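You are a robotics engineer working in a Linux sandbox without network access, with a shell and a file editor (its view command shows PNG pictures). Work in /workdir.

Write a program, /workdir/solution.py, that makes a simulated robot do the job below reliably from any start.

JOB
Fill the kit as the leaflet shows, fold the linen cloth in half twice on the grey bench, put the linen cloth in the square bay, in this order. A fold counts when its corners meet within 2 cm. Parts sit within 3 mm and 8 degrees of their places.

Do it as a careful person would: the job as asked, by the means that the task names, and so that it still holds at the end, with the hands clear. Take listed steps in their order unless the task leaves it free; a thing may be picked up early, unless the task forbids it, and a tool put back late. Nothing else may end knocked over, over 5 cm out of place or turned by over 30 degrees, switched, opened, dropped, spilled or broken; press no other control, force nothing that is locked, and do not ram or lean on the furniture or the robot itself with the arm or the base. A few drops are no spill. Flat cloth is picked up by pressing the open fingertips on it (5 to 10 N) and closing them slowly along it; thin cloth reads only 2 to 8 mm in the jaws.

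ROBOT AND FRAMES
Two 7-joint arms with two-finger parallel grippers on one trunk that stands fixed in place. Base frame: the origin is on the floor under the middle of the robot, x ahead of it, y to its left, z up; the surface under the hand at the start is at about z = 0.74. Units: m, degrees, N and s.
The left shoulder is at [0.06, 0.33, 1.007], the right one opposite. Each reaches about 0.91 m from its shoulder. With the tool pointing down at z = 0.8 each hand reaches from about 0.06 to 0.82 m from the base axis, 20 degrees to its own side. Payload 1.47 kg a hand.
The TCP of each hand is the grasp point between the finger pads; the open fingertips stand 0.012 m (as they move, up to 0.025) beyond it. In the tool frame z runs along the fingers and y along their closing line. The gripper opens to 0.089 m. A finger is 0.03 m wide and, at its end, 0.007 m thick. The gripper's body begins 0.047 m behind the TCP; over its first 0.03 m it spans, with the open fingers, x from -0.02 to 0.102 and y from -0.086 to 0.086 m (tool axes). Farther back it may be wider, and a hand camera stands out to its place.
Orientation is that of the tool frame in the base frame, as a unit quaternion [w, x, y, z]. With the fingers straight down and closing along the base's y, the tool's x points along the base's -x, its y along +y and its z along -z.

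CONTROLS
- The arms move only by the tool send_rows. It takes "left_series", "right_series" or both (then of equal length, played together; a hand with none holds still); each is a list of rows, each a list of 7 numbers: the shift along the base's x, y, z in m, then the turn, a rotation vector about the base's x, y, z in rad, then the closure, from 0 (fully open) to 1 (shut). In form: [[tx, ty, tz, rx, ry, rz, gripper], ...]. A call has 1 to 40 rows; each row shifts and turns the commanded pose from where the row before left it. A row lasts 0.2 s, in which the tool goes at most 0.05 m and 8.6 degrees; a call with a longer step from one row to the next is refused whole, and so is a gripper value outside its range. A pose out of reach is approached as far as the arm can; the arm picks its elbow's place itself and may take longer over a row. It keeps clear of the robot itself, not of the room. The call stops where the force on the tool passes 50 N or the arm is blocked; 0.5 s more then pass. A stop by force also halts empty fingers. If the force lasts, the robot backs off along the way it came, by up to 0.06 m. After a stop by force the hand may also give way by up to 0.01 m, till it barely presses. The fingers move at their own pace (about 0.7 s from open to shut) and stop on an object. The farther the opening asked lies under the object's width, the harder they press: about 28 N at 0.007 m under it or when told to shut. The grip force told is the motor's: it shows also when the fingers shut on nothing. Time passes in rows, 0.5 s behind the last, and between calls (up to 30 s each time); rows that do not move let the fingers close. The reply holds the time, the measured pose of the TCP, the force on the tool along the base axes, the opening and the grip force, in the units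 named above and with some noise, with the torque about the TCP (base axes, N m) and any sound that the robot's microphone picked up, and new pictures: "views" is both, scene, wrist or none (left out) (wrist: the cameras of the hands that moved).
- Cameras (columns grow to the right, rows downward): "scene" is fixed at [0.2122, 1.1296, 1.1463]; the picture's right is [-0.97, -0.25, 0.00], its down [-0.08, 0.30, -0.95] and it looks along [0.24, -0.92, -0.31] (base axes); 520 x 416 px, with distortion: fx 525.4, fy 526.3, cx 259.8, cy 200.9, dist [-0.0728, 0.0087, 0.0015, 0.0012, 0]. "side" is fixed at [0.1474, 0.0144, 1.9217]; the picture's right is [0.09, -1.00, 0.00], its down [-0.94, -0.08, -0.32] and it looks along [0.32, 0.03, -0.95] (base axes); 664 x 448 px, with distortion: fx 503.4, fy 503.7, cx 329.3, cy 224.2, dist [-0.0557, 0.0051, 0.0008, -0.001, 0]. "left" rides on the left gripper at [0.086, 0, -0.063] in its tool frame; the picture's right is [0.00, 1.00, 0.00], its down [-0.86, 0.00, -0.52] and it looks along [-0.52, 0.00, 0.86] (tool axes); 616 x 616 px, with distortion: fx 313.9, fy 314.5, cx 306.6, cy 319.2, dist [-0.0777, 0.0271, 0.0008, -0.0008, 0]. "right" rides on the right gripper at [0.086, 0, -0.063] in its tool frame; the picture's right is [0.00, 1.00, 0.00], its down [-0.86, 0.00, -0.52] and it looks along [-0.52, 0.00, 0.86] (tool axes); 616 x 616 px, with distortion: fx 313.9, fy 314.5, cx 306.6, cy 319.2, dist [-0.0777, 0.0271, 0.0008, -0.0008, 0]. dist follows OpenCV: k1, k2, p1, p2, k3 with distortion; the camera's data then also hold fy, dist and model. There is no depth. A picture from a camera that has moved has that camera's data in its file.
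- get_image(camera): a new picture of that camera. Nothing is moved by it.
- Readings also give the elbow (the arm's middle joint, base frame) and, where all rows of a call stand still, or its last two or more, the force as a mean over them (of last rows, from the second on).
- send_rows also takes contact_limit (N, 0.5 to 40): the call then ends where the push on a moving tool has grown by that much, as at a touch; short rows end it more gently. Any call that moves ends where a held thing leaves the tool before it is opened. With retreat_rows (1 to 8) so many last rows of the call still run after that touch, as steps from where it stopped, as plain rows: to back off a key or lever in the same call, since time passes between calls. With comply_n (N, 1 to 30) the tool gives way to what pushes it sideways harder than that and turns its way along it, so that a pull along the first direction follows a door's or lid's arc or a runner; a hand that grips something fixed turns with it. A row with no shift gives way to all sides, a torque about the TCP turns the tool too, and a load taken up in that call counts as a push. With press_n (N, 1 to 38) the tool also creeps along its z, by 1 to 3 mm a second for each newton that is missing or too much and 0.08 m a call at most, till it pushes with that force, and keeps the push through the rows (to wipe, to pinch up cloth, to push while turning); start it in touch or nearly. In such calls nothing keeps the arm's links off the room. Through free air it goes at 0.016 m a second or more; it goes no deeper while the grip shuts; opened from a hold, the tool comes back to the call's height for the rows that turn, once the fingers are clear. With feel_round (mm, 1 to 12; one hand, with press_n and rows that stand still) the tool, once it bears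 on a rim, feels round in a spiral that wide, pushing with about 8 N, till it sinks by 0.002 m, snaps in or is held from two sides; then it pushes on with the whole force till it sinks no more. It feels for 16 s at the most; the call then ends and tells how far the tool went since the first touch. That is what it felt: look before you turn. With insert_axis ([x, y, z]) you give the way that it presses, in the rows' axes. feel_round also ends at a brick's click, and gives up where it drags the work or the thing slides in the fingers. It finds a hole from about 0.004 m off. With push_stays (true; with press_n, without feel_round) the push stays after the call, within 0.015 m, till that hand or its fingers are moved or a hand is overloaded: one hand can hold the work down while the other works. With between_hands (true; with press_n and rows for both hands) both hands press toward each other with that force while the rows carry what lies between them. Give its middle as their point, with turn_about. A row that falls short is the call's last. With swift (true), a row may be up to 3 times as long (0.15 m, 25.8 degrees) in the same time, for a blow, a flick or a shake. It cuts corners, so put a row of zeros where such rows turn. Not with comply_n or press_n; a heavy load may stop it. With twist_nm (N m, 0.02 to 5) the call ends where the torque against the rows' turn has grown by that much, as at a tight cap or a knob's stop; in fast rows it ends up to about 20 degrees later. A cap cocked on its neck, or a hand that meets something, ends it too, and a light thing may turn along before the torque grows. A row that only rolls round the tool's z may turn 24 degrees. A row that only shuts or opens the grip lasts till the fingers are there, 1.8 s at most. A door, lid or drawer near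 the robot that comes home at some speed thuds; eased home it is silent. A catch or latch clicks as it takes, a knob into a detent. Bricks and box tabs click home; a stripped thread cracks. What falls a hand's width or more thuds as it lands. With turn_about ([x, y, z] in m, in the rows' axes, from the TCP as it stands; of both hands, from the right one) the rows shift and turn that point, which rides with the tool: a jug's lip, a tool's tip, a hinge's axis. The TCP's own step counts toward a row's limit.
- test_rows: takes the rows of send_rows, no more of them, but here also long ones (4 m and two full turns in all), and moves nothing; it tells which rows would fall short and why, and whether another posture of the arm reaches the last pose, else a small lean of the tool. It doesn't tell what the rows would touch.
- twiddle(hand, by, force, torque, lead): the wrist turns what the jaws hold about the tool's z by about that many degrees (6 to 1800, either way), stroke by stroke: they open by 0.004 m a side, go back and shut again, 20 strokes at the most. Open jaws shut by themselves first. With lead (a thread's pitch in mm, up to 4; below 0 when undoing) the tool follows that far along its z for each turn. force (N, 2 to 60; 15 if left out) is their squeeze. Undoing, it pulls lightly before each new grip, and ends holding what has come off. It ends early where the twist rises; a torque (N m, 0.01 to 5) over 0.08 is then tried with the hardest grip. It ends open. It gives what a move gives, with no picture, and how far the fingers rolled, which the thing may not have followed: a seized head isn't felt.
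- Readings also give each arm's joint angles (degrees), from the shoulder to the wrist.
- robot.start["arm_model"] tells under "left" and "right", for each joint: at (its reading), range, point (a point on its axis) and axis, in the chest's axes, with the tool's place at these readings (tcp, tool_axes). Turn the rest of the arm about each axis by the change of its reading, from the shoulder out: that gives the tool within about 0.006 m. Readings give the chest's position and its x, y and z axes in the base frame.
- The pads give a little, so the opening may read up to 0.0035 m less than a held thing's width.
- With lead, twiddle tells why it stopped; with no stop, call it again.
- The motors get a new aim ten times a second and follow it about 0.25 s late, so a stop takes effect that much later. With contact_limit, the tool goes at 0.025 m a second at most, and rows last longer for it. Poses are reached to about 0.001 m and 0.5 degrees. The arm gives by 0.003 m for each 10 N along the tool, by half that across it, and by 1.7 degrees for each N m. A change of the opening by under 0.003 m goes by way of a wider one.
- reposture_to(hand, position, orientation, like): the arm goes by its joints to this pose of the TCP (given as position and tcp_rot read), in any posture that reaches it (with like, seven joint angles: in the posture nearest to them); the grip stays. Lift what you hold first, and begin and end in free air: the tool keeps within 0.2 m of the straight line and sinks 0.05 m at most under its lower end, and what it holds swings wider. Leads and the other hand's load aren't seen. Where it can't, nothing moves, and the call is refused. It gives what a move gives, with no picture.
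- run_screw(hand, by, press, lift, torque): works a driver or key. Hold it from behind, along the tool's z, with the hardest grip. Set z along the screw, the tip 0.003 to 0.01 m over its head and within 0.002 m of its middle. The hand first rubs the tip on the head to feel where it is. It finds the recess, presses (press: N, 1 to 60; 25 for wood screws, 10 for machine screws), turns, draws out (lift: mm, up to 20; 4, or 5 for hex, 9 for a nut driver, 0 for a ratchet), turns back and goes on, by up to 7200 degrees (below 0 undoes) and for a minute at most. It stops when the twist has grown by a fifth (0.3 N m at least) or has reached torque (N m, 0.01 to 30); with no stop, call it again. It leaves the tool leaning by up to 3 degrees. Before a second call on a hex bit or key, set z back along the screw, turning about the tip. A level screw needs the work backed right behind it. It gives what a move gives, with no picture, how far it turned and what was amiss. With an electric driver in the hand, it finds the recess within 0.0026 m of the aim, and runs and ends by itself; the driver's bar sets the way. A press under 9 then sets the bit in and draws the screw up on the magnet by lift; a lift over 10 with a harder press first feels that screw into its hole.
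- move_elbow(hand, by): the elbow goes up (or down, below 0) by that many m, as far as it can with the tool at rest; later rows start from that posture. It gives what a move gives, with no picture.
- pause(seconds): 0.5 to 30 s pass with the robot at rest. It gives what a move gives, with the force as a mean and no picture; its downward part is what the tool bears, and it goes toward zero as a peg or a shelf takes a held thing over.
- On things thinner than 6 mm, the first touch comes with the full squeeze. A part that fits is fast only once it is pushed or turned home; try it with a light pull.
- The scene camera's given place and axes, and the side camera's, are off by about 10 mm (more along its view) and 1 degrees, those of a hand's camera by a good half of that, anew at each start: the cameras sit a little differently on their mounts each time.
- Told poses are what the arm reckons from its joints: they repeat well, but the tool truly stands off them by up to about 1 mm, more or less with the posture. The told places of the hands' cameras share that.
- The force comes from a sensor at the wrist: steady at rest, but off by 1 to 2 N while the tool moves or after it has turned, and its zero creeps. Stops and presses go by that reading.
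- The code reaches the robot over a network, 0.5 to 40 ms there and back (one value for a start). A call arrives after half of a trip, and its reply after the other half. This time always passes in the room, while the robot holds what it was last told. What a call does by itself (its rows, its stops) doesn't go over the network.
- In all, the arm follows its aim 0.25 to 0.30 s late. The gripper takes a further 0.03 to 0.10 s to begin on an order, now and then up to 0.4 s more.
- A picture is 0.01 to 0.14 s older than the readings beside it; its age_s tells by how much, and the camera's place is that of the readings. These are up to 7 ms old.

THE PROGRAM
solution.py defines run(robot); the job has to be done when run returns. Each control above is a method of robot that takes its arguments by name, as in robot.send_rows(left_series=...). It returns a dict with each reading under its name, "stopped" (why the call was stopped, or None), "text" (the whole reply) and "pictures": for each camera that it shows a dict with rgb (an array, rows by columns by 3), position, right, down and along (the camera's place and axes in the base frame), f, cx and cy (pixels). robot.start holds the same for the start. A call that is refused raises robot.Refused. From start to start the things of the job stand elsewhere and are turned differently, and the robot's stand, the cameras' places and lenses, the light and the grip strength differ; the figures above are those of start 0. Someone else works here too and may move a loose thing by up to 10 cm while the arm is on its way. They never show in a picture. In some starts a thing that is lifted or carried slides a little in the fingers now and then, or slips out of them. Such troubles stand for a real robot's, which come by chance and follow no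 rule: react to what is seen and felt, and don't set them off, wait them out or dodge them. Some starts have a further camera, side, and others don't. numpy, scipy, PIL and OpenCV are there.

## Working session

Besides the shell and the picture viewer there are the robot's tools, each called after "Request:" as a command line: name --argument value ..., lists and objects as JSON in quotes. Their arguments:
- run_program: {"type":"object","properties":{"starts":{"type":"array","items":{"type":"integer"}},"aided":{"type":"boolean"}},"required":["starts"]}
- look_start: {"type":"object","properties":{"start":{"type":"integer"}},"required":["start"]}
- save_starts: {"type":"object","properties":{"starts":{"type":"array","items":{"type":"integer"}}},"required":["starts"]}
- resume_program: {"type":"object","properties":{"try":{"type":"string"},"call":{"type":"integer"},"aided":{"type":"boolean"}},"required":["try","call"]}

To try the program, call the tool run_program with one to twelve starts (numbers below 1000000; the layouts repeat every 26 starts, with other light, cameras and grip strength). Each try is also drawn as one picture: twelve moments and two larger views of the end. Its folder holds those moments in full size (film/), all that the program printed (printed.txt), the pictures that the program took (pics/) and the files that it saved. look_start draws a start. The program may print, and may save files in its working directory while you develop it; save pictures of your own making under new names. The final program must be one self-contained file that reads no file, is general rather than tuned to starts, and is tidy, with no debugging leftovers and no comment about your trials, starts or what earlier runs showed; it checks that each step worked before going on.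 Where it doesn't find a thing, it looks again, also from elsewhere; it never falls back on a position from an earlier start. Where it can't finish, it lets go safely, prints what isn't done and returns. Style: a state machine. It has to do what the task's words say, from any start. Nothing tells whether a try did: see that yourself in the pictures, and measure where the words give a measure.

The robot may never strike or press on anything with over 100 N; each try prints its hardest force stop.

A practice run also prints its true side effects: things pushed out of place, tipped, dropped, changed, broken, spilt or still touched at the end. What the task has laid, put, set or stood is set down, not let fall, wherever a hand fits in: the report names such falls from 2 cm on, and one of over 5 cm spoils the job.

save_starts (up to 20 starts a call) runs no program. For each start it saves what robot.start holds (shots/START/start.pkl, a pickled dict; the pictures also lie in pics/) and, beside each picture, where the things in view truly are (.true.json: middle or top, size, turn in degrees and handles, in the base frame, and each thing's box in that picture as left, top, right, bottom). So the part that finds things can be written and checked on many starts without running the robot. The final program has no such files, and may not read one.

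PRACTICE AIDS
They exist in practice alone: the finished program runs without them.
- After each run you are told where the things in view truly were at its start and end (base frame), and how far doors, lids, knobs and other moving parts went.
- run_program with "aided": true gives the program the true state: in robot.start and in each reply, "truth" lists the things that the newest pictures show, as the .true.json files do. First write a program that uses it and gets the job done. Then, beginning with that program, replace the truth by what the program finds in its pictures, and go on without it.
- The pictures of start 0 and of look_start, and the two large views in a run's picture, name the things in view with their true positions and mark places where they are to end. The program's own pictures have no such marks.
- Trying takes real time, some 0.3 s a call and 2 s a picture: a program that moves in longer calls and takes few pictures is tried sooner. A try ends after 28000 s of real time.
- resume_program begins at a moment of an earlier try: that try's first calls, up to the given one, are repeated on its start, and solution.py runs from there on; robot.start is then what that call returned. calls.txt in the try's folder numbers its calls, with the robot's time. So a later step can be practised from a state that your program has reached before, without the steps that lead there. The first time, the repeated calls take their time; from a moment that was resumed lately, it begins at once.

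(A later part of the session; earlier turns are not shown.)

```bash
cd /workdir; cat src/d_kit.py; nproc
```

```text
# --------------------------------------------------------------------------
# The kit, its parts and the bench around it
# --------------------------------------------------------------------------
# Places are in the kit's frame: origin under its middle, x away from the robot.

BENCH_Z = 0.740
BOARD_Z = 0.752
FLOOR_Z = 0.757
SEAT_Z = 0.760
RAIL_Z = 0.760
RIM_Z = 0.772
BENCH_FRONT = -0.167
BENCH_END = -0.652
LEAFLET_X = (0.186, 0.339)
LEAFLET_Y = (-0.112, 0.308)
LEAFLET_TOP = 1.017
BOARD_X = (-0.147, 0.383)
BOARD_Y = (-0.197, 0.393)
KIT_X, KIT_Y = (-0.118, 0.118), (-0.178, 0.178)
BAY_X, BAY_Y = (-0.087, 0.087), (-0.170, 0.004)
BAY_MIDDLE = (0.0, -0.083)
RAIL_X = (-0.065, 0.065)
WOOD = (215, 185, 135)
WOOD_HUE = (0.327, -0.629)
OWN, PALE, EITHER = range(3)


@dataclass(frozen=True)
class Shape:
    """A turned part, in mm from its foot."""
    bands: tuple  # lower height and radius, upper height and radius, finish
    discs: tuple  # height, radius and finish of circles that show from above
    spot: float  # height of the middle of its coloured bulk
    holds: tuple  # where to grip: height on the part, and how far behind the fingertips; the best first
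    pocket_mm: float

    @property
    def height(self):
        return self.bands[-1][2] / 1000.0

    @property
    def radius(self):
        return max(band[3] for band in self.bands) / 1000.0


JAR = Shape(((0, 16, 19, 16, PALE), (19, 17, 29, 17, OWN)), ((29, 17, OWN),), 25, ((24, 7), (26, 5)), 17.5)
MOULD = Shape(((0, 22, 22, 22, OWN),), ((22, 22, OWN), (22, 15, OWN)), 18, ((20, 3.5),), 22.5)
BEAKER = Shape(((0, 16.5, 40, 17.3, OWN),), ((40, 17.3, OWN), (40, 14.3, OWN)), 26, ((30, 11), (32, 7), (26, 5)), 17.5)
TINT = Shape(((0, 11.3, 40, 11.3, EITHER), (45, 8, 55, 8, PALE), (55, 5, 70, 2.8, OWN)), (), 32, ((31, 11), (34, 6)), 12)
GLOSS = Shape(((0, 12, 43, 12, OWN), (43, 8.8, 78, 8.8, PALE)), ((78, 8.8, PALE),), 24, ((34, 11), (37, 6)), 12.5)
RESIN = Shape(((0, 13.8, 52, 13.8, OWN), (57, 10, 70, 10, OWN), (70, 6.5, 94, 2, OWN)), (), 36, ((41, 11), (45, 6)), 14.5)


@dataclass(frozen=True)
class Part:
    name: str
    shape: Shape
    hue: object  # two colour axes as in tones(), or "black" or "white"
    row: int
    column: int
    mark: tuple  # colour of its pocket's floor

    @property
    def pocket(self):
        return 0.081 - 0.054 * self.row, 0.1445 - 0.054 * self.column

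    @property
    def pocket_radius(self):
        return self.shape.pocket_mm / 1000.0

    @property
    def sunk(self):
        """The part as much as shows of it in its pocket."""
        lowest = (1000.0 * (RIM_Z - SEAT_Z), *self.shape.bands[0][1:])
        return replace(self, shape=replace(self.shape, bands=(lowest, *self.shape.bands[1:])))


LEAFLET = (
    Part("yellow tint bottle", TINT, (0.44, -2.6), 0, 2, (170, 130, 30)),
    Part("small resin bottle", RESIN, "black", 0, 1, (45, 38, 38)),
    Part("red tint bottle", TINT, (2.35, -0.26), 0, 0, (145, 35, 32)),
    Part("blue gel jar", JAR, (-0.62, 0.40), 1, 2, (85, 125, 165)),
    Part("gloss bottle", GLOSS, (-0.75, -0.31), 1, 1, (45, 105, 95)),
    Part("purple gel jar", JAR, (0.64, 0.80), 1, 0, (120, 75, 145)),
    Part("green gel jar", JAR, (-0.32, -0.95), 2, 2, (100, 130, 65)),
    Part("beige gel jar", JAR, (0.24, -0.48), 2, 1, (160, 130, 90)),
    Part("pink gel jar", JAR, (0.77, 0.14), 2, 0, (180, 95, 110)),
    Part("ring mould", MOULD, "white", 3, 2, (160, 150, 140)),
    Part("mixing beaker", BEAKER, (1.45, -1.85), 3, 0, (160, 85, 35)),
)


@dataclass
class Kit:
    """Where the kit stands."""
    middle: np.ndarray
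    yaw: float

    def to_base(self, points):
        return np.asarray(points, float) @ turn(UP, self.yaw).T + vec(self.middle, 0.0)

    def from_base(self, points):
        return (np.asarray(points, float) - vec(self.middle, 0.0)) @ turn(UP, self.yaw)

    def at(self, x, y, z):
        return self.to_base(vec(x, y, z))

    def may_hold_parts(self, points, on_kit):
        """Whether the points lie over the bench, and off the leaflet's stand and, if asked, the kit."""
        x, y, _ = np.moveaxis(self.from_base(points), -1, 0)
        under_leaflet = (x > LEAFLET_X[0]) & (y > LEAFLET_Y[0]) & (y < LEAFLET_Y[1])
        return (x > BENCH_FRONT - 0.007) & ~under_leaflet & (on_kit | (self.surface(points) <= BOARD_Z))

    def surface(self, points, margin=0.0):
        """Height of what is under the points, with each step moved outward by margin."""
        x, y, _ = np.moveaxis(self.from_base(points), -1, 0)

        def within(xs, ys, grown):
            return (x > xs[0] - grown) & (x < xs[1] + grown) & (y > ys[0] - grown) & (y < ys[1] + grown)

        return np.select([within(BAY_X, BAY_Y, -margin), within(KIT_X, KIT_Y, margin),
                          within(RAIL_X, KIT_Y, margin + 0.008), within(BOARD_X, BOARD_Y, margin)],
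                         [FLOOR_Z, RIM_Z, RAIL_Z, BOARD_Z], BENCH_Z)


def level_grid(xs, ys, z):
    """Points of a level, laid out like an image with x along its rows' index."""
    x, y = np.meshgrid(xs, ys, indexing="ij")
    return np.stack([x, y, np.full_like(x, z)], -1)


def circle(count):
    angles = np.arange(count) * 2 * np.pi / count
    return np.column_stack([np.cos(angles), np.sin(angles), np.zeros(count)])


def match_pockets(view, parts, around, radius):
    """Best match of the pockets' pattern near a place: its score, the kit and the level it seems to be at."""
    cell, middle = 0.002, vec(0.0, 0.09, 0.0)
    model = level_grid(np.arange(-52, 53) * cell, np.arange(-39, 40) * cell, 0.0)
    steps = np.arange(-radius - 0.11, radius + 0.11, cell)
    picture, best = tones(view.rgb), (-1.0, None, None)
    for level in RIM_Z + np.arange(-0.015, 0.016, 0.006):
        ground = level_grid(around[0] + steps, around[1] + steps, level)
        flat = view.sample(picture, ground)
        for yaw in range(-12, 13, 4):
            points = model @ turn(UP, yaw) + middle
            pattern = np.full(model.shape, WOOD, np.float32)
            for part in parts:
                pattern[norm(points[..., :2] - part.pocket) < part.pocket_radius] = part.mark
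            scores = cv2.matchTemplate(flat, tones(pattern), cv2.TM_CCOEFF_NORMED)
            _, score, _, (column, row) = cv2.minMaxLoc(scores)
            if score > best[0]:
                best = score, Kit((ground[row + 52, column + 39] - turn(UP, yaw) @ middle)[:2], yaw), level
    return best


def rim_pixels(view, parts, kit, level, reach):
    """Where the pockets' rims show: the pixels, and for each its pocket as x, y and radius."""
    outward, offsets = circle(32), np.arange(-reach, reach + 1e-6, 0.0002)
    pixels, pockets = [], []
    for part in parts:
        centre = vec(part.pocket, level)
        spokes = kit.to_base(centre + outward[:, None] * (part.pocket_radius + offsets)[:, None])
        profiles = view.sample(view.smooth, spokes)
        rise = np.gradient(profiles @ vec(0.5, 0.5, 0.0), axis=1)
        for spoke, slope, profile in zip(spokes, rise, profiles):
            peaks = [i for i in range(1, len(slope) - 1)
                     if slope[i - 1] <= slope[i] > slope[i + 1] and slope[i] > max(1.5, 0.4 * slope.max())]
            if peaks and profile[-1, 0] > 50:
                near = np.clip(slope - 0.6 * slope[peaks[-1]], 0, None) * (abs(np.arange(len(slope)) - peaks[-1]) < 5)
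                pixels.append(view.project(near @ spoke / near.sum()))
                pockets.append(vec(part.pocket, part.pocket_radius))
    return np.reshape(pixels, (-1, 2)), np.reshape(pockets, (-1, 3))


def rim_misses(view, kit, pixels, pockets):
    return norm(kit.from_base(view.on_level(pixels, RIM_Z))[:, :2] - pockets[:, :2]) - pockets[:, 2]


def colour_cast(views, kit):
    """What the light and the camera add to the two colour axes, as the kit's wood tells where it is least bright."""
    points = kit.to_base(level_grid([-0.054, 0.0, 0.054], np.arange(0.02, 0.16, 0.005), RIM_Z)).reshape(-1, 3)
    wood = np.vstack([view.sample(view.smooth, points)[view.sample(view.clear, points) > 0.99] for view in views])
    return np.median(tones(wood[wood[:, 0] <= np.percentile(wood[:, 0], 20)]), 0)[1:] - WOOD_HUE


def calibrate(views, around):
    """Fit the kit's place and the camera's mounting error to pictures of the empty pockets."""
    def apply(values):
        for view in views:
            view.calibrate(values[3:])
        return Kit(values[:2], np.degrees(values[2]))

    def misses(values):
        kit = apply(values)
        return 1000.0 * vec(*[rim_misses(view, kit, *rim) for view, rim in zip(views, rims)], values[3:] / 100.0)

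    rims = []
    for view in views:
        score, kit, level = match_pockets(view, LEAFLET, around, 0.03)
        if score < 0.55:
            raise Trouble("the kit's pockets do not show")
        rims.append(rim_pixels(view, LEAFLET, kit, level, 0.005))
    values = vec(kit.middle, np.radians(kit.yaw), np.zeros(6))
    for reach in (0.002, 0.002, None):
        values = least_squares(misses, values, loss="soft_l1", f_scale=0.2, x_scale=0.001).x
        kit = apply(values)
        if reach:
            rims = [rim_pixels(view, LEAFLET, kit, RIM_Z, reach) for view in views]
    if np.median(abs(misses(values))) > 0.5:
        raise Trouble("the pictures of the kit do not agree")
    return apply(values), values[3:]


def pocket_shift(view, parts, kit, hidden):
    """By how much empty pockets stand off their reckoned places; points behind hidden ones are left out."""
    pixels, pockets = rim_pixels(view, parts, kit, RIM_Z, 0.0025)
    mask = view.clear.copy()
    for points in hidden:
        cv2.fillConvexPoly(mask, cv2.convexHull(view.project(points).astype(np.int32)), 0.0)
    shown = sample(cv2.erode(mask, np.ones((9, 9))), pixels) > 0.99
    if shown.sum() < 14:
        return np.zeros(3)

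    def misses(shift):
        points = kit.from_base(view.on_level(pixels[shown], RIM_Z + shift[2]) - shift)
        return 1000.0 * vec(norm(points[:, :2] - pockets[shown, :2]) - pockets[shown, 2], shift * (0.2, 0.2, 0.5))

    return least_squares(misses, np.zeros(3), loss="cauchy", f_scale=0.3, x_scale=0.001).x


2
```

```bash
cd /workdir; sed -n 1,110p src/c_camera.py; grep -n "def look" -A14 src/b_motion.py; ls runs/121_start79/pics | head -40 | tr '\n' ' '; cat runs/121_start79/pics/115_left.json; ls runs/121_start89/pics | grep png | tail -70 | tr '\n' ' '; cat runs/121_start89/printed.txt | head -20
```

```text
# --------------------------------------------------------------------------
# Cameras
# --------------------------------------------------------------------------

CAMERA_PLACE = np.array([0.086, 0.0, -0.063])
CAMERA_SLANT = 31.0


def viewpoint(target, distance, yaw, slant=0.0, raised=0.0):
    """Waypoint from which the hand camera sees target slant degrees off the vertical, and raised over its axis."""
    frame = tool_frame(yaw, CAMERA_SLANT - slant - raised)
    sight = turn(UP, yaw) @ turn([0, 1, 0], -slant) @ -UP
    return Way(target - distance * sight - frame @ CAMERA_PLACE, frame)


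class View:
    """A picture from a hand camera, placed with that hand's calibration."""

    def __init__(self, picture, hand):
        self.rgb = np.ascontiguousarray(picture["rgb"][:, :, :3])
        self.hand = hand
        self.tool_position, self.tool_frame = hand.measured()
        self.opening = hand.opening
        self.told_place = vec(picture["position"])
        axes = np.array([picture["right"], picture["down"], picture["along"]], float).T
        self.told_axes = Rotation.from_matrix(axes).as_matrix()
        self.focal = vec(picture["f"], picture.get("fy", picture["f"]))
        self.centre = vec(picture["cx"], picture["cy"])
        self.distortion = vec(picture.get("dist", np.zeros(5)))
        self.calibrate(hand.mount_error)

    def calibrate(self, error):
        self.place = self.told_place + self.told_axes @ error[:3]
        self.axes = self.told_axes @ from_rotvec(error[3:6])

    def project(self, points):
        local = (np.asarray(points) - self.place) @ self.axes
        depth = np.maximum(local[..., 2], 1e-3)
        x, y = np.clip(local[..., 0] / depth, -3, 3), np.clip(local[..., 1] / depth, -3, 3)
        k1, k2, p1, p2, k3 = self.distortion
        square = np.minimum(x * x + y * y, 2.5)
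        radial = 1 + square * (k1 + square * (k2 + square * k3))
        bent = np.stack([x * radial + 2 * p1 * x * y + p2 * (square + 2 * x * x),
                         y * radial + p1 * (square + 2 * y * y) + 2 * p2 * x * y], -1)
        return bent * self.focal + self.centre

    def rays(self, pixels):
        pixels = np.asarray(pixels, float)
        matrix = np.array([[self.focal[0], 0, self.centre[0]], [0, self.focal[1], self.centre[1]], [0, 0, 1]])
        flat = cv2.undistortPoints(pixels.reshape(-1, 1, 2), matrix, self.distortion).reshape(-1, 2)
        local = np.column_stack([flat, np.ones(len(flat))])
        return unit(local @ self.axes.T).reshape(*pixels.shape[:-1], 3)

    def on_level(self, pixels, z):
        rays = self.rays(pixels)
        return self.place + rays * ((z - self.place[2]) / np.minimum(rays[..., 2], -1e-3))[..., None]

    @cached_property
    def clear(self):
        """1 where the picture shows the room, 0 on its border and on the hand's own gripper."""
        mask = np.zeros(self.rgb.shape[:2], np.float32)
        mask[4:-4, 4:-4] = 1.0
        for box in gripper_boxes(self.opening)[:-2]:
            corners = np.array(list(itertools.product(*(box + [[-0.001], [0.001]]).T)))
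            corners[:, 2] = np.maximum(corners[:, 2], -0.07)
            pixels = self.project(self.tool_position + corners @ self.tool_frame.T)
            cv2.fillConvexPoly(mask, cv2.convexHull(pixels.astype(np.int32)), 0.0)
        return mask

    @cached_property
    def smooth(self):
        return blur(self.rgb.astype(np.float32), 0.7)

    @cached_property
    def tones(self):
        """The picture in tones(), less the colour cast and its general brightness."""
        picture = tones(self.smooth)
        level = np.percentile(picture[::4, ::4, 0][self.clear[::4, ::4] > 0], 65)
        return picture - np.float32([level, *self.hand.colour_cast])

    def sample(self, image, points):
        return sample(image, self.project(points))


def tones(rgb):
    """Brightness and two colour axes, in which a colour cast is a mere offset."""
    red, green, blue = np.moveaxis(np.log(np.asarray(rgb, np.float32) + 12.0), -1, 0)
    return np.stack([(red + green + blue) / 3.0, 2.0 * (red - green), 2.0 * (blue - green)], -1)


def ramp(values, zero_at, one_at):
    return np.clip((values - zero_at) / (one_at - zero_at), 0.0, 1.0)


def blur(image, sigma):
    return cv2.GaussianBlur(image, (0, 0), sigma)


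def sample(image, pixels):
    """Bilinear values at (column, row) places; zero outside the image."""
    flat = np.asarray(pixels, np.float32).reshape(-1, 2)
    padded = np.zeros((-(-len(flat) // 1024), 1024, 2), np.float32)
    padded.reshape(-1, 2)[:len(flat)] = flat
    values = cv2.remap(image, padded, None, cv2.INTER_LINEAR)
    return values.reshape(-1, *image.shape[2:])[:len(flat)].reshape(np.shape(pixels)[:-1] + image.shape[2:])


231:    def look(self):
232-        self.rig.wait(0.5)
233-        reply = self.rig.note(self.rig.robot.get_image(camera=self.side))
234-        return View(reply["pictures"][self.side], self)
235-
236-
237-class Rig:
238-    """The robot with its latest readings."""
239-
240-    def __init__(self, robot):
241-        self.robot = robot
242-        self.state = dict(robot.start)
243-        self.left, self.right = Hand(self, "left"), Hand(self, "right")
244-
245-    def note(self, reply):
000_left.json 000_left.png 000_right.json 000_right.png 000_scene.json 000_scene.png 000_side.json 000_side.png 005_right.json 005_right.png 009_right.json 009_right.png 013_right.json 013_right.png 016_right.json 016_right.png 021_left.json 021_left.png 025_left.json 025_left.png 028_left.json 028_left.png 032_left.json 032_left.png 036_left.json 036_left.png 040_left.json 040_left.png 044_left.json 044_left.png 048_left.json 048_left.png 052_left.json 052_left.png 056_left.json 056_left.png 060_left.json 060_left.png 064_left.json 064_left.png {"position": [0.6907, 0.5592, 0.9008], "right": [0.3357, -0.942, 0.0029], "down": [-0.8034, -0.2846, 0.523], "along": [-0.4919, -0.1778, -0.8524], "f": 313.9, "cx": 306.6, "cy": 319.2, "fy": 314.5, "dist": [-0.0777, 0.0271, 0.0008, -0.0008, 0], "model": "radial", "age_s": 0.022}060_left.png 068_left.png 072_left.png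 075_left.png 079_left.png 087_left.png 095_left.png 098_left.png 107_left.png 114_left.png 117_left.png 125_left.png 134_left.png 138_left.png 146_left.png 152_left.png 156_left.png 164_left.png 170_left.png 174_left.png 181_left.png 189_left.png 193_left.png 200_left.png 207_left.png 210_left.png 214_left.png 217_left.png 227_left.png 230_left.png 233_left.png 237_left.png 240_left.png 243_left.png 247_left.png 250_left.png 253_left.png 256_left.png 260_left.png 263_left.png 266_left.png 269_left.png 273_left.png 276_left.png 279_left.png 282_left.png 286_left.png 289_left.png 292_left.png 295_left.png 299_left.png 302_left.png 305_left.png 308_left.png 311_left.png 315_left.png 318_left.png 321_left.png 324_left.png 327_left.png 331_left.png 334_left.png 337_left.png 340_left.png 343_left.png 347_left.png 350_left.png 353_left.png 356_left.png 359_left.png PUT_PART: stopped in row 23 (left hand): the held thing left the tool; the commanded pose is now the measured one
Not done: the beige gel jar in its pocket, the pink gel jar in its pocket, the ring mould in its pocket, the mixing beaker in its pocket, the first fold, the second fold, the cloth in the bay
```

```bash
cd /workdir; cat src/i_folder.py
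```

```text
# --------------------------------------------------------------------------
# Handling the cloth
# --------------------------------------------------------------------------

HOLD_OPENING = 0.001
PINCH_FORCE = 7.0
EDGE_INSET = 0.012
HOVER = 0.08
TRUNK_FRONT = 0.2
ATTITUDES = np.array(list(itertools.product((0, 180), range(-60, 61, 15), (0, 15, 30, 42, -15))))
CLOTH_AREAS = ((0.05, -0.38), (0.2, -0.3), (0.2, -0.5), (-0.05, -0.5), (-0.05, -0.28))
DOWNWARD = [0.0, 0.0, -1.0]

# Places to lay the cloth: how far from the bench's front and from the board, and what speaks against them.
BENCH_PLACES = ((0.022, 0.025, 0.0), (0.07, 0.025, 0.5), (0.12, 0.025, 1.0), (0.008, 0.01, 2.0))
STRIP_PLACES = ((0.07, 0.015, 0.0), (0.1, 0.015, 0.3), (0.125, 0.015, 0.6), (0.05, 0.008, 1.5))

# A corner that has been pinched stays curled, which makes the open cloth look sheared by this much.
CURL = 0.004

# The strip is propped on the rim of the bay, so that a finger can get under its end.
OVERHANG = 0.011
PROP_RISE = vec(0.0, -0.012, 0.038)
PROPPED_LENGTH = 0.261
PROP_FOOT = -0.245

# The path of the lower pad's edge under that end: how far it is past the bay's wall and over the rim, and the opening.
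BITE_PATH = ((-0.028, -0.0085, 0.034), (-0.004, -0.0085, 0.034), (-0.004, 0.0, 0.03), (0.004, 0.009, 0.005), (0.005, 0.01, 0.0))

# The packet is carried by an arch of this length; the rear pad's way into the bay: how far short of its end, how high.
ARCH_LENGTH = 0.072
BAY_PATH = ((0.12, 0.038), (0.03, 0.03), (0.012, 0.014), (0.0, 0.008))
BAY_END = (0.0, BAY_MIDDLE[1] + 0.076 - ARCH_LENGTH, FLOOR_Z)

# The strokes that flatten the arch and bring the loose edges up to the bay's wall: place from the bay's middle, and length.
EVENING_STROKES = (((0.0, 0.022), 0.014), ((-0.02, -0.035), 0.007))


def parked(hand, kit):
    """Where a hand waits out of the other's way."""
    place = vec(0.36, 0.5) if hand.side == "left" else kit.at(-0.03, -0.42, 0.0)[:2]
    return Way(vec(place, LOOK_Z), tool_frame(-180.0))


def holds_cloth(hand):
    return hand.closure > 0.98 and max(0.0006, 0.0003 + FULL_OPENING * (1.0 - hand.closure)) < hand.opening < 0.02


def nip_offset(frame):
    """From the TCP to the lowest edge of the shut fingertips."""
    return frame @ vec(-0.015 * np.clip(frame[2, 0] / 0.17, -1.0, 1.0), 0.0, TIP_BEYOND_TCP)


def slanted(hand, point, inward, tilt):
    """The frame in which the fingers close along inward, and point that way by the tilt."""
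    upright = min((tool_frame(bearing(inward) + side) for side in (90.0, -90.0)), key=lambda frame: abs(hand.roll(point, frame)))
    return turn(np.cross(inward, UP), tilt) @ upright


def nip_way(point, frame, **options):
    return Way(point - nip_offset(frame), frame, **options)


def pad_way(point, frame, side, opening, **options):
    """The waypoint that puts the edge of the pad on one side at a point."""
    pad = nip_offset(frame) + frame @ vec(0.0, np.sign(frame[:, 1] @ side) * opening / 2, tip_beyond(opening) - TIP_BEYOND_TCP)
    return Way(point - pad, frame, closure_for(opening), **options)


def pinning(point, level, opening, onward, rise, **options):
    """The waypoint that tilts a level frame so that one pad's edge is at a point, and the other lies onward and higher by the rise."""
    frame = turn(np.cross(onward, UP), min(np.degrees(rise / (opening + 0.007)), 7.5)) @ level
    return pad_way(point, frame, -onward, opening, **options)


@dataclass
class Pinch:
    """Where a hand takes the cloth, and the way in which the ridge between its pads should run."""
    hand: Hand
    point: np.ndarray
    ridge: float
    opening: float
    flap: float = 0.0  # length of the cloth that it takes up ahead of the nip
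    skim: float = 0.0  # how high the fingers pass over that flap once it is laid
    slack: float = 0.0  # by how much the ridge may run askew
    shift: object = 0.0  # how far the hand goes along the bench from there
    retries: tuple = ()  # after a miss: shifts of the point, each with its opening


@dataclass
class Course:
    """A way to draw hanging cloth out flat: the nips' path, with the fingers' tilt toward the trailing cloth."""
    path: np.ndarray
    tilts: np.ndarray
    back: np.ndarray
    ridge: float
    middle: np.ndarray
    opening: float
    cost: float = 0.0
    left_aside: object = 0.0  # how far the left nip keeps off the path


@dataclass(eq=False)
class Stance:
    """An attitude of a hand (its flip, how far it stands askew, its lean), and its waypoints at a row of places."""
    hand: Hand
    attitude: np.ndarray
    ways: list
    cost: float
    shift: object = 0.0

    def way(self, index, lift=0.0, **options):
        return Way(self.ways[index].position + self.shift + lift * UP, self.ways[index].frame, **options)

    @cached_property
    def skeletons(self):
        return np.array([self.hand.skeleton(way.position, way.frame) for way in (self.ways[0], self.ways[-1])])


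@dataclass
class Plan:
    """For each pinch, the hand's stance at it and along the course."""
    cost: float
    pinches: list = None
    course: Course = None
    takes: list = None
    carries: list = None


def crowding(stances):
    """What speaks against the arms standing so at one time."""
    gap = min((norm(one.skeletons[:, None] - other.skeletons[:, :, None]).min()
               for one, other in itertools.combinations(stances, 2)), default=1.0)
    return np.inf if gap < 0.12 else 3.0 * ramp(gap, 0.18, 0.12)


def trailing_path(length, run):
    """The path by which cloth that hangs this long is laid and dragged taut."""
    shares = np.array([1.0, 0.75, 0.5, 0.25, 0.1])
    return [(run + 0.02, length + 0.04, 40.0), *zip(run * shares, length * shares ** 0.8, 40.0 * shares)]


def combing_path(length, run):
    """Likewise for cloth that is lowered in front of the bench and drawn in over its edge."""
    return [(run, length + 0.06, 25.0), (run, 0.05, 25.0), (0.05, 0.025, 5.0)]


class Planner:
    """Finds how the hands can stand at the cloth and carry it."""

    def __init__(self, scene):
        self.scene, self.kit, self.obstacles = scene, scene.kit, scene.obstacles()

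    def has_room(self, stance, opening):
        gaps = np.array([self.scene.gaps(way.position, way.frame, opening, self.obstacles) for way in stance.ways])
        return np.all(gaps > (0.008, -0.003))

    def allows(self, hand, way):
        opening = FULL_OPENING * (1.0 - way.closure)
        gaps = np.array(self.scene.gaps(way.position, way.frame, opening, self.obstacles))
        return hand.can_take(way.position, way.frame, 0.005) and np.all(gaps > (0.008, -0.002))

    def are_apart(self, stances, opening):
        """Whether grippers that stand so keep clear of each other."""
        return all(self.scene.gaps(one.position, one.frame, opening, gripper_points(other.position, other.frame, opening))[0] > 0.015
                   for one, other in itertools.permutations([stance.way(0) for stance in stances], 2))

    def course(self, end, yaw, side, path, opening, depth, cost=0.0):
        """A course in the kit's frame; seen from the left hand toward the right one, the cloth trails left (1) or right (-1)."""
        path, back = np.array(path, float), side * heading(yaw + self.kit.yaw)
        end = self.kit.to_base(end)
        return Course(end + path[:, :2] @ np.array([back, UP]), path[:, 2], back, yaw + self.kit.yaw - 90.0,
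                      end + depth / 2 * back, opening, cost)

    def courses(self, depth, width, pinch, sides=(1, -1), yaws=(0, 12, 24, 36), places=BENCH_PLACES):
        """Ways to lay cloth of this size on the bench, each with a last stroke over the pinched flap."""
        length, finish = depth - pinch.flap, [(0.015, 0.01, 0.0), (0.0, 0.003, 0.0), (-pinch.opening, pinch.skim, 0.0)]
        for yaw, (ahead, aside, awkward), side in itertools.product(yaws, places, sides):
            half = abs(turn(UP, yaw)) @ vec(depth, width, 0.0) / 2
            middle = vec(BENCH_FRONT + ahead + half[0], BOARD_Y[0] - aside - half[1], BENCH_Z)
            end = middle + (pinch.flap - depth / 2) * side * heading(yaw)
            starts = [(trailing_path(length, length + trail), 0.5 + (0.15 - trail) / 0.04) for trail in (0.15, 0.11, 0.07)]
            if side < 0:
                to_edge = (2 * half[0] + ahead + 0.03) / heading(yaw)[0] - pinch.flap
                starts = [(combing_path(length, to_edge), 0.0), *starts[1:]]
            for start, cost in starts:
                cost += yaw / 24.0 + awkward
                course = self.course(end, yaw, side, start + finish, pinch.opening, length - pinch.flap, cost)
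                if course.path[:, 0].min() - abs(course.back[1]) * width / 2 > TRUNK_FRONT:
                    yield course

    def folding_courses(self, pinch, span):
        """Ways to lay the halves on each other on the bench, and then again with their left end on the rim."""
        for course in self.courses(CLOTH_SIDE / 2, CLOTH_SIDE, pinch, (-1,), (0,), STRIP_PLACES):
            left_nip = self.kit.from_base(course.middle)[1] + span / 2 + PROP_RISE[1]
            shift = (BAY_Y[0] + OVERHANG - EDGE_INSET - left_nip) * heading(self.kit.yaw + 90.0)
            propped = np.arange(2 * len(course.path) - 1) >= len(course.path) - 1
            yield replace(course, path=np.vstack([course.path[:-1], course.path + shift]), middle=course.middle + shift,
                          tilts=vec(course.tilts[:-1], course.tilts), left_aside=np.outer(propped, PROP_RISE))

    def stances(self, pinch, points, ridge, tilts):
        """The stances in which a hand reaches all the points, tilted as given, with its ridge running this way."""
        hand = pinch.hand
        for attitude in ATTITUDES[abs(ATTITUDES[:, 1]) <= pinch.slack]:
            flip, askew, lean = attitude
            frames = tilts @ tool_frame(ridge + flip + askew, lean)
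            ways = [nip_way(point, frame) for point, frame in zip(points, frames)]
            margin = min(hand.reach_margin(way.position, way.frame) for way in ways)
            if margin > 0.008 and all(hand.can_take(way.position, way.frame) for way in ways):
                yield Stance(hand, attitude, ways, (askew / 40.0) ** 2 + (lean / 40.0) ** 2 + ramp(margin, 0.03, 0.0))

    def takes(self, pinches):
        """The best ways for the hands to stand at their pinches at one time with their costs, a few for each way to face."""
        options = [[stance for stance in self.stances(pinch, (pinch.point, pinch.point + HOVER * UP, pinch.point + pinch.shift),
                                                      pinch.ridge, [np.eye(3)] * 3)
                    if self.has_room(stance, pinch.opening)] for pinch in pinches]
        pairings = [(sum(stance.cost for stance in stances) + crowding(stances), stances) for stances in itertools.product(*options)]
        chosen, counts = [], Counter()
        for cost, stances in sorted(pairings, key=lambda pairing: pairing[0]):
            flips = tuple(stance.attitude[0] for stance in stances)
            if cost < np.inf and counts[flips] < 15 and self.are_apart(stances, pinches[0].opening):
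                counts[flips] += 1
                chosen.append((cost, stances))
        return chosen

    def plan(self, pinches, span, courses, sag=0.0):
        """The best way to lay the cloth by pinches that are held this far apart, and at first closer by the sag."""
        def strain(take, carry):
            flipped, askew, lean = carry.attitude - take.attitude
            return np.inf if flipped else carry.cost + (askew / 25.0) ** 2 + (lean / 20.0) ** 2

        @lru_cache(maxsize=None)
        def best_carry(take, carries, opening):
            for carry in sorted(carries, key=lambda carry: strain(take, carry)):
                rolls = [take.hand.roll(stance.ways[0].position, stance.ways[0].frame) for stance in (take, carry)]
                if strain(take, carry) < best.cost and abs(rolls[1] - rolls[0]) < 170.0 and has_room(carry, opening):
                    return strain(take, carry), carry
            return np.inf, None

        choices, best, has_room = self.takes(pinches), Plan(np.inf), lru_cache(maxsize=None)(self.has_room)
        for course in sorted(courses, key=lambda course: course.cost):
            if not choices or course.cost + choices[0][0] > best.cost:
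                break
            tilts = np.array([turn(np.cross(course.back, UP), tilt) for tilt in course.tilts])
            half = span / 2 * heading(course.ridge)
            options = [tuple(self.stances(pinch, path, course.ridge, tilts))
                       for pinch, path in zip(pinches, (course.path - half + course.left_aside, course.path + half))]
            for stance in options[-1]:
                stance.shift = -sag * heading(course.ridge)
            for cost, takes in choices:
                costs, carries = zip(*(best_carry(*pair, course.opening) for pair in zip(takes, options)))
                cost += course.cost + sum(costs)
                if cost < best.cost and crowding(carries) < np.inf and self.are_apart(carries, course.opening):
                    best = Plan(cost, pinches, course, takes, carries)
        return best


class Folder:
    """The steps by which the hands open, fold and carry the cloth."""

    def __init__(self, rig, scene):
        self.rig, self.kit, self.planner = rig, scene.kit, Planner(scene)
        self.cloth, self.areas = None, itertools.cycle(CLOTH_AREAS)
        self.last_seen = self.kit.at(*next(self.areas), BENCH_Z)
        self.back, self.last_nip = heading(0.0), np.zeros(3)
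        self.doubted = self.left_missed = False
        self.empty_bay = self.view_of_bay()

    # ---- Moves

    def hands_at_work(self):
        left, right = self.rig.left, self.rig.right
        return [left, right] if self.kit.from_base(left.position)[1] < KIT_Y[1] else [right]

    def rise(self, hand, closure=None):
        hand.move(Way(vec(hand.position[:2], max(hand.position[2], FREE_Z)), closure=closure))

    def approach(self, pinches, stances):
        """Bring the fingers over their pinches; the left arm, which may reach under the right one, is never the higher."""
        for pinch, stance in zip(pinches[::-1], stances[::-1]):
            hand = pinch.hand
            self.rise(hand, closure_for(pinch.opening))
            high = hand.within_reach(stance.way(0, FREE_Z - stance.ways[0].position[2]), 0.008)
            if hand is self.rig.right:
                hand.travel(high)
            else:
                hand.travel(standby())
                hand.move(high)
        self.rig.together({stance.hand: [stance.way(0, HOVER)] for stance in stances})

    def withdraw_left(self):
        left, right = self.rig.left, self.rig.right
        if left in self.hands_at_work():
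            homeward = 0.04 * heading(bearing(left.shoulder - left.position))
            with suppress(Trouble):
                self.rig.together({left: [Way(left.position + 0.04 * UP + homeward)], right: [Way(right.position + 0.06 * UP)]})
< truncated lines 297-462 >
...2)] for hand in hands})
        self.withdraw_left()

    # ---- Looks

    def on_surface(self, point, thickness=0.0):
        return vec(point[:2], self.kit.surface(point) + thickness)

    def on_free_bench(self, point, margin):
        """The nearest place on the bench right of the kit that lies this far from its ends."""
        x, y, _ = self.kit.from_base(point)
        return self.kit.at(np.clip(x, BENCH_FRONT + margin / 2, 0.25), np.clip(y, BENCH_END + margin, BOARD_Y[0] - margin / 2), BENCH_Z)

    def look(self):
        """See the cloth from three sides; where it does not show, the next look goes elsewhere."""
        hand, yaws = self.rig.right, (-110.0, -180.0, -250.0)
        self.rise(hand, 0.0)
        for _ in range(3):
            views, place, self.last_seen = [], self.on_free_bench(self.last_seen, 0.15), self.kit.at(*next(self.areas), BENCH_Z)
            for yaw in yaws if hand.roll(hand.position, hand.frame) > 0 else yaws[::-1]:
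                hand.travel(hand.within_reach(viewpoint(place, 0.32, yaw, 15.0, 12.0)))
                views.append(hand.look())
            self.cloth = Cloth(views, self.kit)
            self.last_seen = self.cloth.map.middle
            if norm(self.on_free_bench(self.last_seen, 0.15) - place) < 0.09:
                return
        raise Trouble("the cloth lies at the edge of the pictures")

    @property
    def box(self):
        return self.cloth.map.box(self.back)

    def worst_corner(self):
        """If the cloth is about spread out: the gap at the corner that lies farthest off its place, that place, and the way to it."""
        cloth, box = self.cloth.map, self.box
        if cloth.area < 0.88 * CLOTH_SIDE ** 2 or max(box.depth, box.width) > CLOTH_SIDE + 0.03:
            return np.inf, None, None
        places = cloth.quadrangle(box)
        for ends, starts in (([2, 3], [1, 0]), ([1, 2], [0, 3])):
            sides = places[ends] - places[starts]
            if ends == [2, 3] or box.width < CLOTH_SIDE - 0.015:
                places[ends] = places[starts] + unit(sides) * np.maximum(norm(sides), CLOTH_SIDE + 0.004)[:, None]
        place = max(places, key=cloth.gap)
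        nearest = cloth.outline[norm(cloth.outline - place).argmin()]
        return cloth.gap(place), place, unit(unit(place - nearest) + 0.3 * unit(place - box.middle))

    def is_open(self):
        cloth, box = self.cloth.map, self.box
        return (cloth.area > 0.915 * CLOTH_SIDE ** 2 and cloth.lies_flat(box, CLOTH_SIDE, CLOTH_SIDE, 0.03, 0.89)
                and max(map(cloth.gap, cloth.quadrangle(box))) < 0.018 and self.worst_corner()[0] < 0.03)

    def skew(self):
        """How far the open cloth's shear is off, and the ends of the diagonal that is too short."""
        tips = self.cloth.map.tips(self.cloth.map.box(heading(180.0)))
        aside = (tips[2:].mean(0) - tips[:2].mean(0)) @ unit(tips[1] - tips[0]) - CURL
        return abs(aside), tips[int(aside > 0.0)::2]

    def strip(self):
        """If the cloth lies folded once with an end over the bay: its middle line, from the bay's wall to its far end."""
        outward, spread = heading(self.kit.yaw - 90.0), self.kit.from_base(self.cloth.map.outline)[:, 1]
        if spread.max() < BOARD_Y[0] or spread.min() > PROP_FOOT - 0.1:
            return None
        part = self.cloth.map.right_of(PROP_FOOT)
        box = part.box(outward)
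        if not part.lies_flat(box, box.depth, CLOTH_SIDE / 2, 0.025, 0.88):
            return None
        far, cut = part.quadrangle(box).reshape(2, 2, 3).mean(1)
        wall = far + (cut - far) * (BAY_Y[0] - self.kit.from_base(far)[1]) / ((far - cut) @ outward)
        fits = 0.0 < PROPPED_LENGTH - norm(far - wall) < 0.035 and abs(self.kit.from_base(wall)[0]) < BAY_X[1] - 0.025
        return (wall, far) if fits else None

    def is_folded_twice(self, slack, share):
        return self.cloth.map.lies_flat(self.box, CLOTH_SIDE / 2, CLOTH_SIDE / 2, slack, share)

    def view_of_bay(self):
        hand = self.rig.right
        self.rise(hand, 0.0)
        hand.travel(hand.within_reach(viewpoint(self.kit.at(*BAY_MIDDLE, FLOOR_Z), 0.25, -150.0, 10.0, 12.0)))
        return hand.look()

    def look_into_bay(self):
        self.cloth = None
        return ClothMap.of_bay(self.view_of_bay(), self.empty_bay, self.kit)

    def is_stowed(self, packet):
        """Whether the cloth in the bay lies within it and is still folded, with its stripes straight and of half their length."""
        places = self.kit.from_base(packet.outline)[:, :2]
        return (np.all(abs(places - BAY_MIDDLE) < BAY_X[1] + 0.016) and -0.04 < np.ptp(places[:, 1]) - CLOTH_SIDE / 2 < 0.012
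                and packet.blue.any(1).sum() * CELL < 0.075)

    # ---- Opening

    def corner_pinch(self, hand, corner, other):
        """The pinch at a corner, for lifting the edge that leads to another one."""
        edge = int(other.striped < 0.4) if corner.striped > 0.4 else int(np.argmax(corner.edges @ (other.tip - corner.tip)))
        along, across = corner.edges[edge], corner.edges[1 - edge]
        ridge = bearing(along if hand is self.rig.left else -along)
        retries = ((-0.006 * along - 0.004 * across, 0.028), (0.004 * along + 0.002 * across, 0.042))
        return Pinch(hand, self.on_surface(corner.tip + 0.017 * along + 0.014 * across), ridge, 0.035, 0.03, 0.0035, 45.0, retries=retries)

    def edge_pinches(self, least_merit):
        """Pinches at pairs of corners that may end one edge, the likeliest first; the edge that was last held counts for less."""
        pairs = [(edge_merit(*pair), pair) for pair in itertools.combinations(self.cloth.corners[:8], 2)
                 if 0.09 < norm(pair[0].tip - pair[1].tip) < CLOTH_SIDE + 0.015]
        pairs += [(0.7 * pair[0].score * pair[1].score, pair) for pair in self.cloth.map.hems()]
        pairs = [(merit * (0.25 if norm((pair[0].tip + pair[1].tip) / 2 - self.last_nip) < 0.06 else 1.0), pair) for merit, pair in pairs]
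        pairs.sort(key=lambda entry: -entry[0])
        ends = [sorted(pair, key=lambda corner: norm(corner.tip - self.rig.left.shoulder))
                for merit, pair in pairs[:3] if merit > max(least_merit, 0.6 * pairs[0][0])]
        return [[self.corner_pinch(self.rig.left, left, right), self.corner_pinch(self.rig.right, right, left)] for left, right in ends]

    def plan_opening(self, pinches):
        return self.planner.plan(pinches, 0.235, self.planner.courses(CLOTH_SIDE, CLOTH_SIDE, pinches[0]), 0.05)

    def open(self, plan):
        """Lift the cloth by two corners, part the hands until the edge between them is taut, and lay it."""
        carry = plan.carries[1]
        self.pinch(plan)
        self.lift(plan, contact_limit=20.0)
        carry.shift = 0.0
        carry.hand.move(carry.way(0, step=0.0015), contact_limit=4.0)
        carry.shift = carry.hand.position - carry.way(0).position
        self.draw(plan)
        self.release(plan)

    def draw_near(self, pinch):
        """Slide the corner of a pinch toward the left hand."""
        self.left_missed = False
        corner = min(self.cloth.corners, key=lambda corner: norm(corner.tip - pinch.point))
        point = corner.tip + 0.035 * corner.inward
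        toward = self.kit.at(BENCH_FRONT + 0.06, BOARD_Y[0] - 0.06, BENCH_Z) - vec(point[:2], BENCH_Z)
        self.slide([(self.rig.right, point, min(0.06, norm(toward)) * unit(toward))])

    def drape(self, point, ridge):
        """Lift the cloth by one point and draw it out lengthwise, so that other corners come to lie free."""
        pinch = Pinch(self.rig.right, self.on_surface(point), ridge, 0.035, 0.03, 0.0035, 60.0)
        courses = list(self.planner.courses(1.38 * CLOTH_SIDE, CLOTH_SIDE, pinch))
        plan = min((self.planner.plan([replace(pinch, ridge=ridge + flip)], 0.0, courses) for flip in (0.0, 180.0)),
                   key=lambda plan: plan.cost)
        for step in (self.pinch, self.lift, self.draw, self.release):
            step(plan)

    def drape_by_corner(self):
        """Drape the cloth by a clear-cut corner that lies far from its middle or, if it lies slim, far from its long axis."""
        cloth, box = self.cloth, self.box
        weights = np.array([box.back * (box.depth < 2.2 * box.width), box.across * (box.width < 2.2 * box.depth)])
        corner = max(cloth.corners, key=lambda corner: corner.score * norm(weights @ (corner.tip - box.middle)) ** 2, default=None)
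        if corner is None:
            self.drape(cloth.map.middle, 0.0)
        else:
            self.drape(corner.tip + 0.022 * corner.inward, bearing(corner.inward) + 90.0)

    # ---- Folding

    def flatten(self):
        """Iron the worst corner toward its place, from behind where a flap that lies on top would end."""
        gap, place, outward = self.worst_corner()
        behind = max(0.065, 2.0 * gap + 0.022)
        self.iron_on_bench(place + 0.008 * unit(self.box.middle - place) - behind * outward, outward, min(behind, 0.084), 0.0007)

    def square(self):
        """Stretch the shorter diagonal of the open cloth, by more than it lacks since it springs back."""
        skew, ends = self.skew()
        stretch = min(0.04, skew + 0.009)
        left, right = sorted(ends, key=lambda corner: norm(corner - self.rig.left.shoulder))
        self.slide([(hand, corner - 0.05 * outward, stretch / 2 * outward) for hand, corner, outward in
                    ((self.rig.left, left, unit(left - right)), (self.rig.right, right, unit(right - left)))])

    def fold_once(self):
        """Lift the open cloth by its middle line and lay it with the near half on top."""
        box, points = self.box, []
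        for end in (-1.0, 1.0):
            local = (self.cloth.map.outline - box.at(0.0, end)) @ np.array([box.back, end * box.across]).T
            back = np.median(local[(local[:, 0] > 0.05) & (abs(local[:, 1] + 0.03) < 0.015), 0]) - CLOTH_SIDE / 2
            across = np.median(local[(abs(local[:, 0] - back) < 0.02) & (local[:, 1] > -0.05), 1]) - EDGE_INSET
            points.append(box.at(0.0, end) + back * box.back + across * end * box.across)
        left, right = sorted(points, key=lambda point: norm(point - self.rig.left.shoulder))
        ridge, span = bearing(right - left), norm(right - left)
        pinches = [Pinch(self.rig.left, left, ridge, 0.04, 0.02), Pinch(self.rig.right, right, ridge, 0.04, 0.02)]
        plan = self.planner.plan(pinches, span, self.planner.folding_courses(pinches[0], span))
        self.pinch(plan)
        for first, last in ((0, len(plan.course.path) // 2), (len(plan.course.path) // 2, -1)):
            self.lift(plan, first)
            self.draw(plan, first, last)
        self.release(plan)

    def fold_twice(self):
        """Take the strip by the end that overhangs, and turn that over onto the other end like a page."""
        hand, (wall, far) = self.rig.right, self.strip()
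        along, overhang = unit(far - wall), PROPPED_LENGTH - norm(far - wall)
        self.bite(vec(wall[:2], RIM_Z), along)
        start, end = hand.position + nip_offset(hand.frame), far - (0.007 + overhang / 2) * along + 0.0015 * self.back + 0.012 * UP
        first_tilt, ways = angle_between(hand.frame[:, 2], -UP), []
        for share in np.linspace(0.0, 1.0, 9)[1:]:
            cosine, sine, _ = heading(180.0 * share)
            point = start + (1.0 - cosine) / 2 * (end - start) + 0.083 * sine * UP
            ways.append(nip_way(point, slanted(hand, wall, along, first_tilt * (1.0 - share) - 20.0 * share), step=0.01))
        self.back, self.last_seen = along, far - CLOTH_SIDE / 4 * along
        hand.move(*ways, Way(rows=2))
        self.check_held(hand)
        self.slip_off(0.04)

    def smooth(self):
        """Iron the packet toward its loose corners."""
        corner = min(self.cloth.map.tips(self.box)[:2], key=lambda tip: tip[0])
        outward = unit(corner - self.box.middle)
        self.iron_on_bench(corner - 0.06 * outward, outward, 0.052, 0.0045)

    def grip_crease(self):
        """Pin the packet behind its crease and push the crease up to an arch against the pin; gives the pin, frame and way onward."""
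        hand, box, widest = self.rig.right, self.box, ARCH_LENGTH + 0.008
        point = self.cloth.map.quadrangle(box)[2:].mean(0) + ARCH_LENGTH * box.back + 0.004 * UP
        level, onward = slanted(hand, point, box.back, 0.0), -box.back
        down = pinning(point, level, widest, onward, -0.0012, step=0.005)
        if not self.planner.allows(hand, down):
            raise Trouble("the hand cannot get at the crease")
        self.reach_for(down, point)
        point += self.pin(down)
        for opening in np.linspace(widest, 0.0, 7)[1:-1]:
            hand.move(pinning(point, level, opening, onward, -0.0012, rows=3))
        hand.move(Way(pinning(point, level, 0.004, onward, -0.0012).position, closure=closure_for(HOLD_OPENING)), Way(rows=2))
        return point, level, onward

    def free_crease(self, point, level, onward):
        """Open the fingers with the rear one pressed down, so that the arch unrolls."""
        hand = self.rig.right
        point = point + self.pin(replace(pinning(point, level, 0.006, onward, -0.0012), closure=None))
        for opening in np.linspace(0.006, ARCH_LENGTH, 5)[1:]:
            hand.move(pinning(point, level, opening, onward, -0.0012, rows=3))
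        self.unpin()

    def stow(self):
        """Draw the packet into the bay by its crease."""
        hand, end, inward = self.rig.right, self.kit.at(*BAY_END), heading(self.kit.yaw + 90.0)
        point, level, onward = self.grip_crease()
        if not 0.0026 < hand.opening < 0.02:
            self.free_crease(point + 0.003 * UP, level, onward)
            raise Trouble("the fingers did not get all layers")
        squared = turn(UP, bearing(inward) - bearing(onward)) @ level
        path = [end - short * inward + height * UP for short, height in BAY_PATH]
        ways = [pinning(point + 0.05 * UP + 0.04 * onward, level, 0.006, onward, -0.0012, step=0.005),
                *(pinning(place, squared, 0.006, inward, -0.0012, step=0.008) for place in path)]
        hand.move(*(replace(way, closure=None) for way in ways), Way(rows=2))
        self.check_held(hand)
        self.free_crease(path[-1], squared, inward)

    def even_edges(self):
        """Slide the packet in the bay against the wall, which makes its layers end flush."""
        hand, outward = self.rig.right, heading(self.kit.yaw - 90.0)
        for place, length in EVENING_STROKES:
            point = self.kit.at(*(vec(BAY_MIDDLE) + place), FLOOR_Z + 0.007)
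            level = slanted(hand, point, outward, 0.0)
            hand.move(nip_way(point + 0.047 * UP, level, closure=closure_for(0.004), rows=4))
            self.pin(nip_way(point, level, step=0.008))
            hand.move(Way(hand.position + length * outward, step=0.003), Way(rows=3), press_n=6.0, insert_axis=DOWNWARD)
            self.unpin()
```

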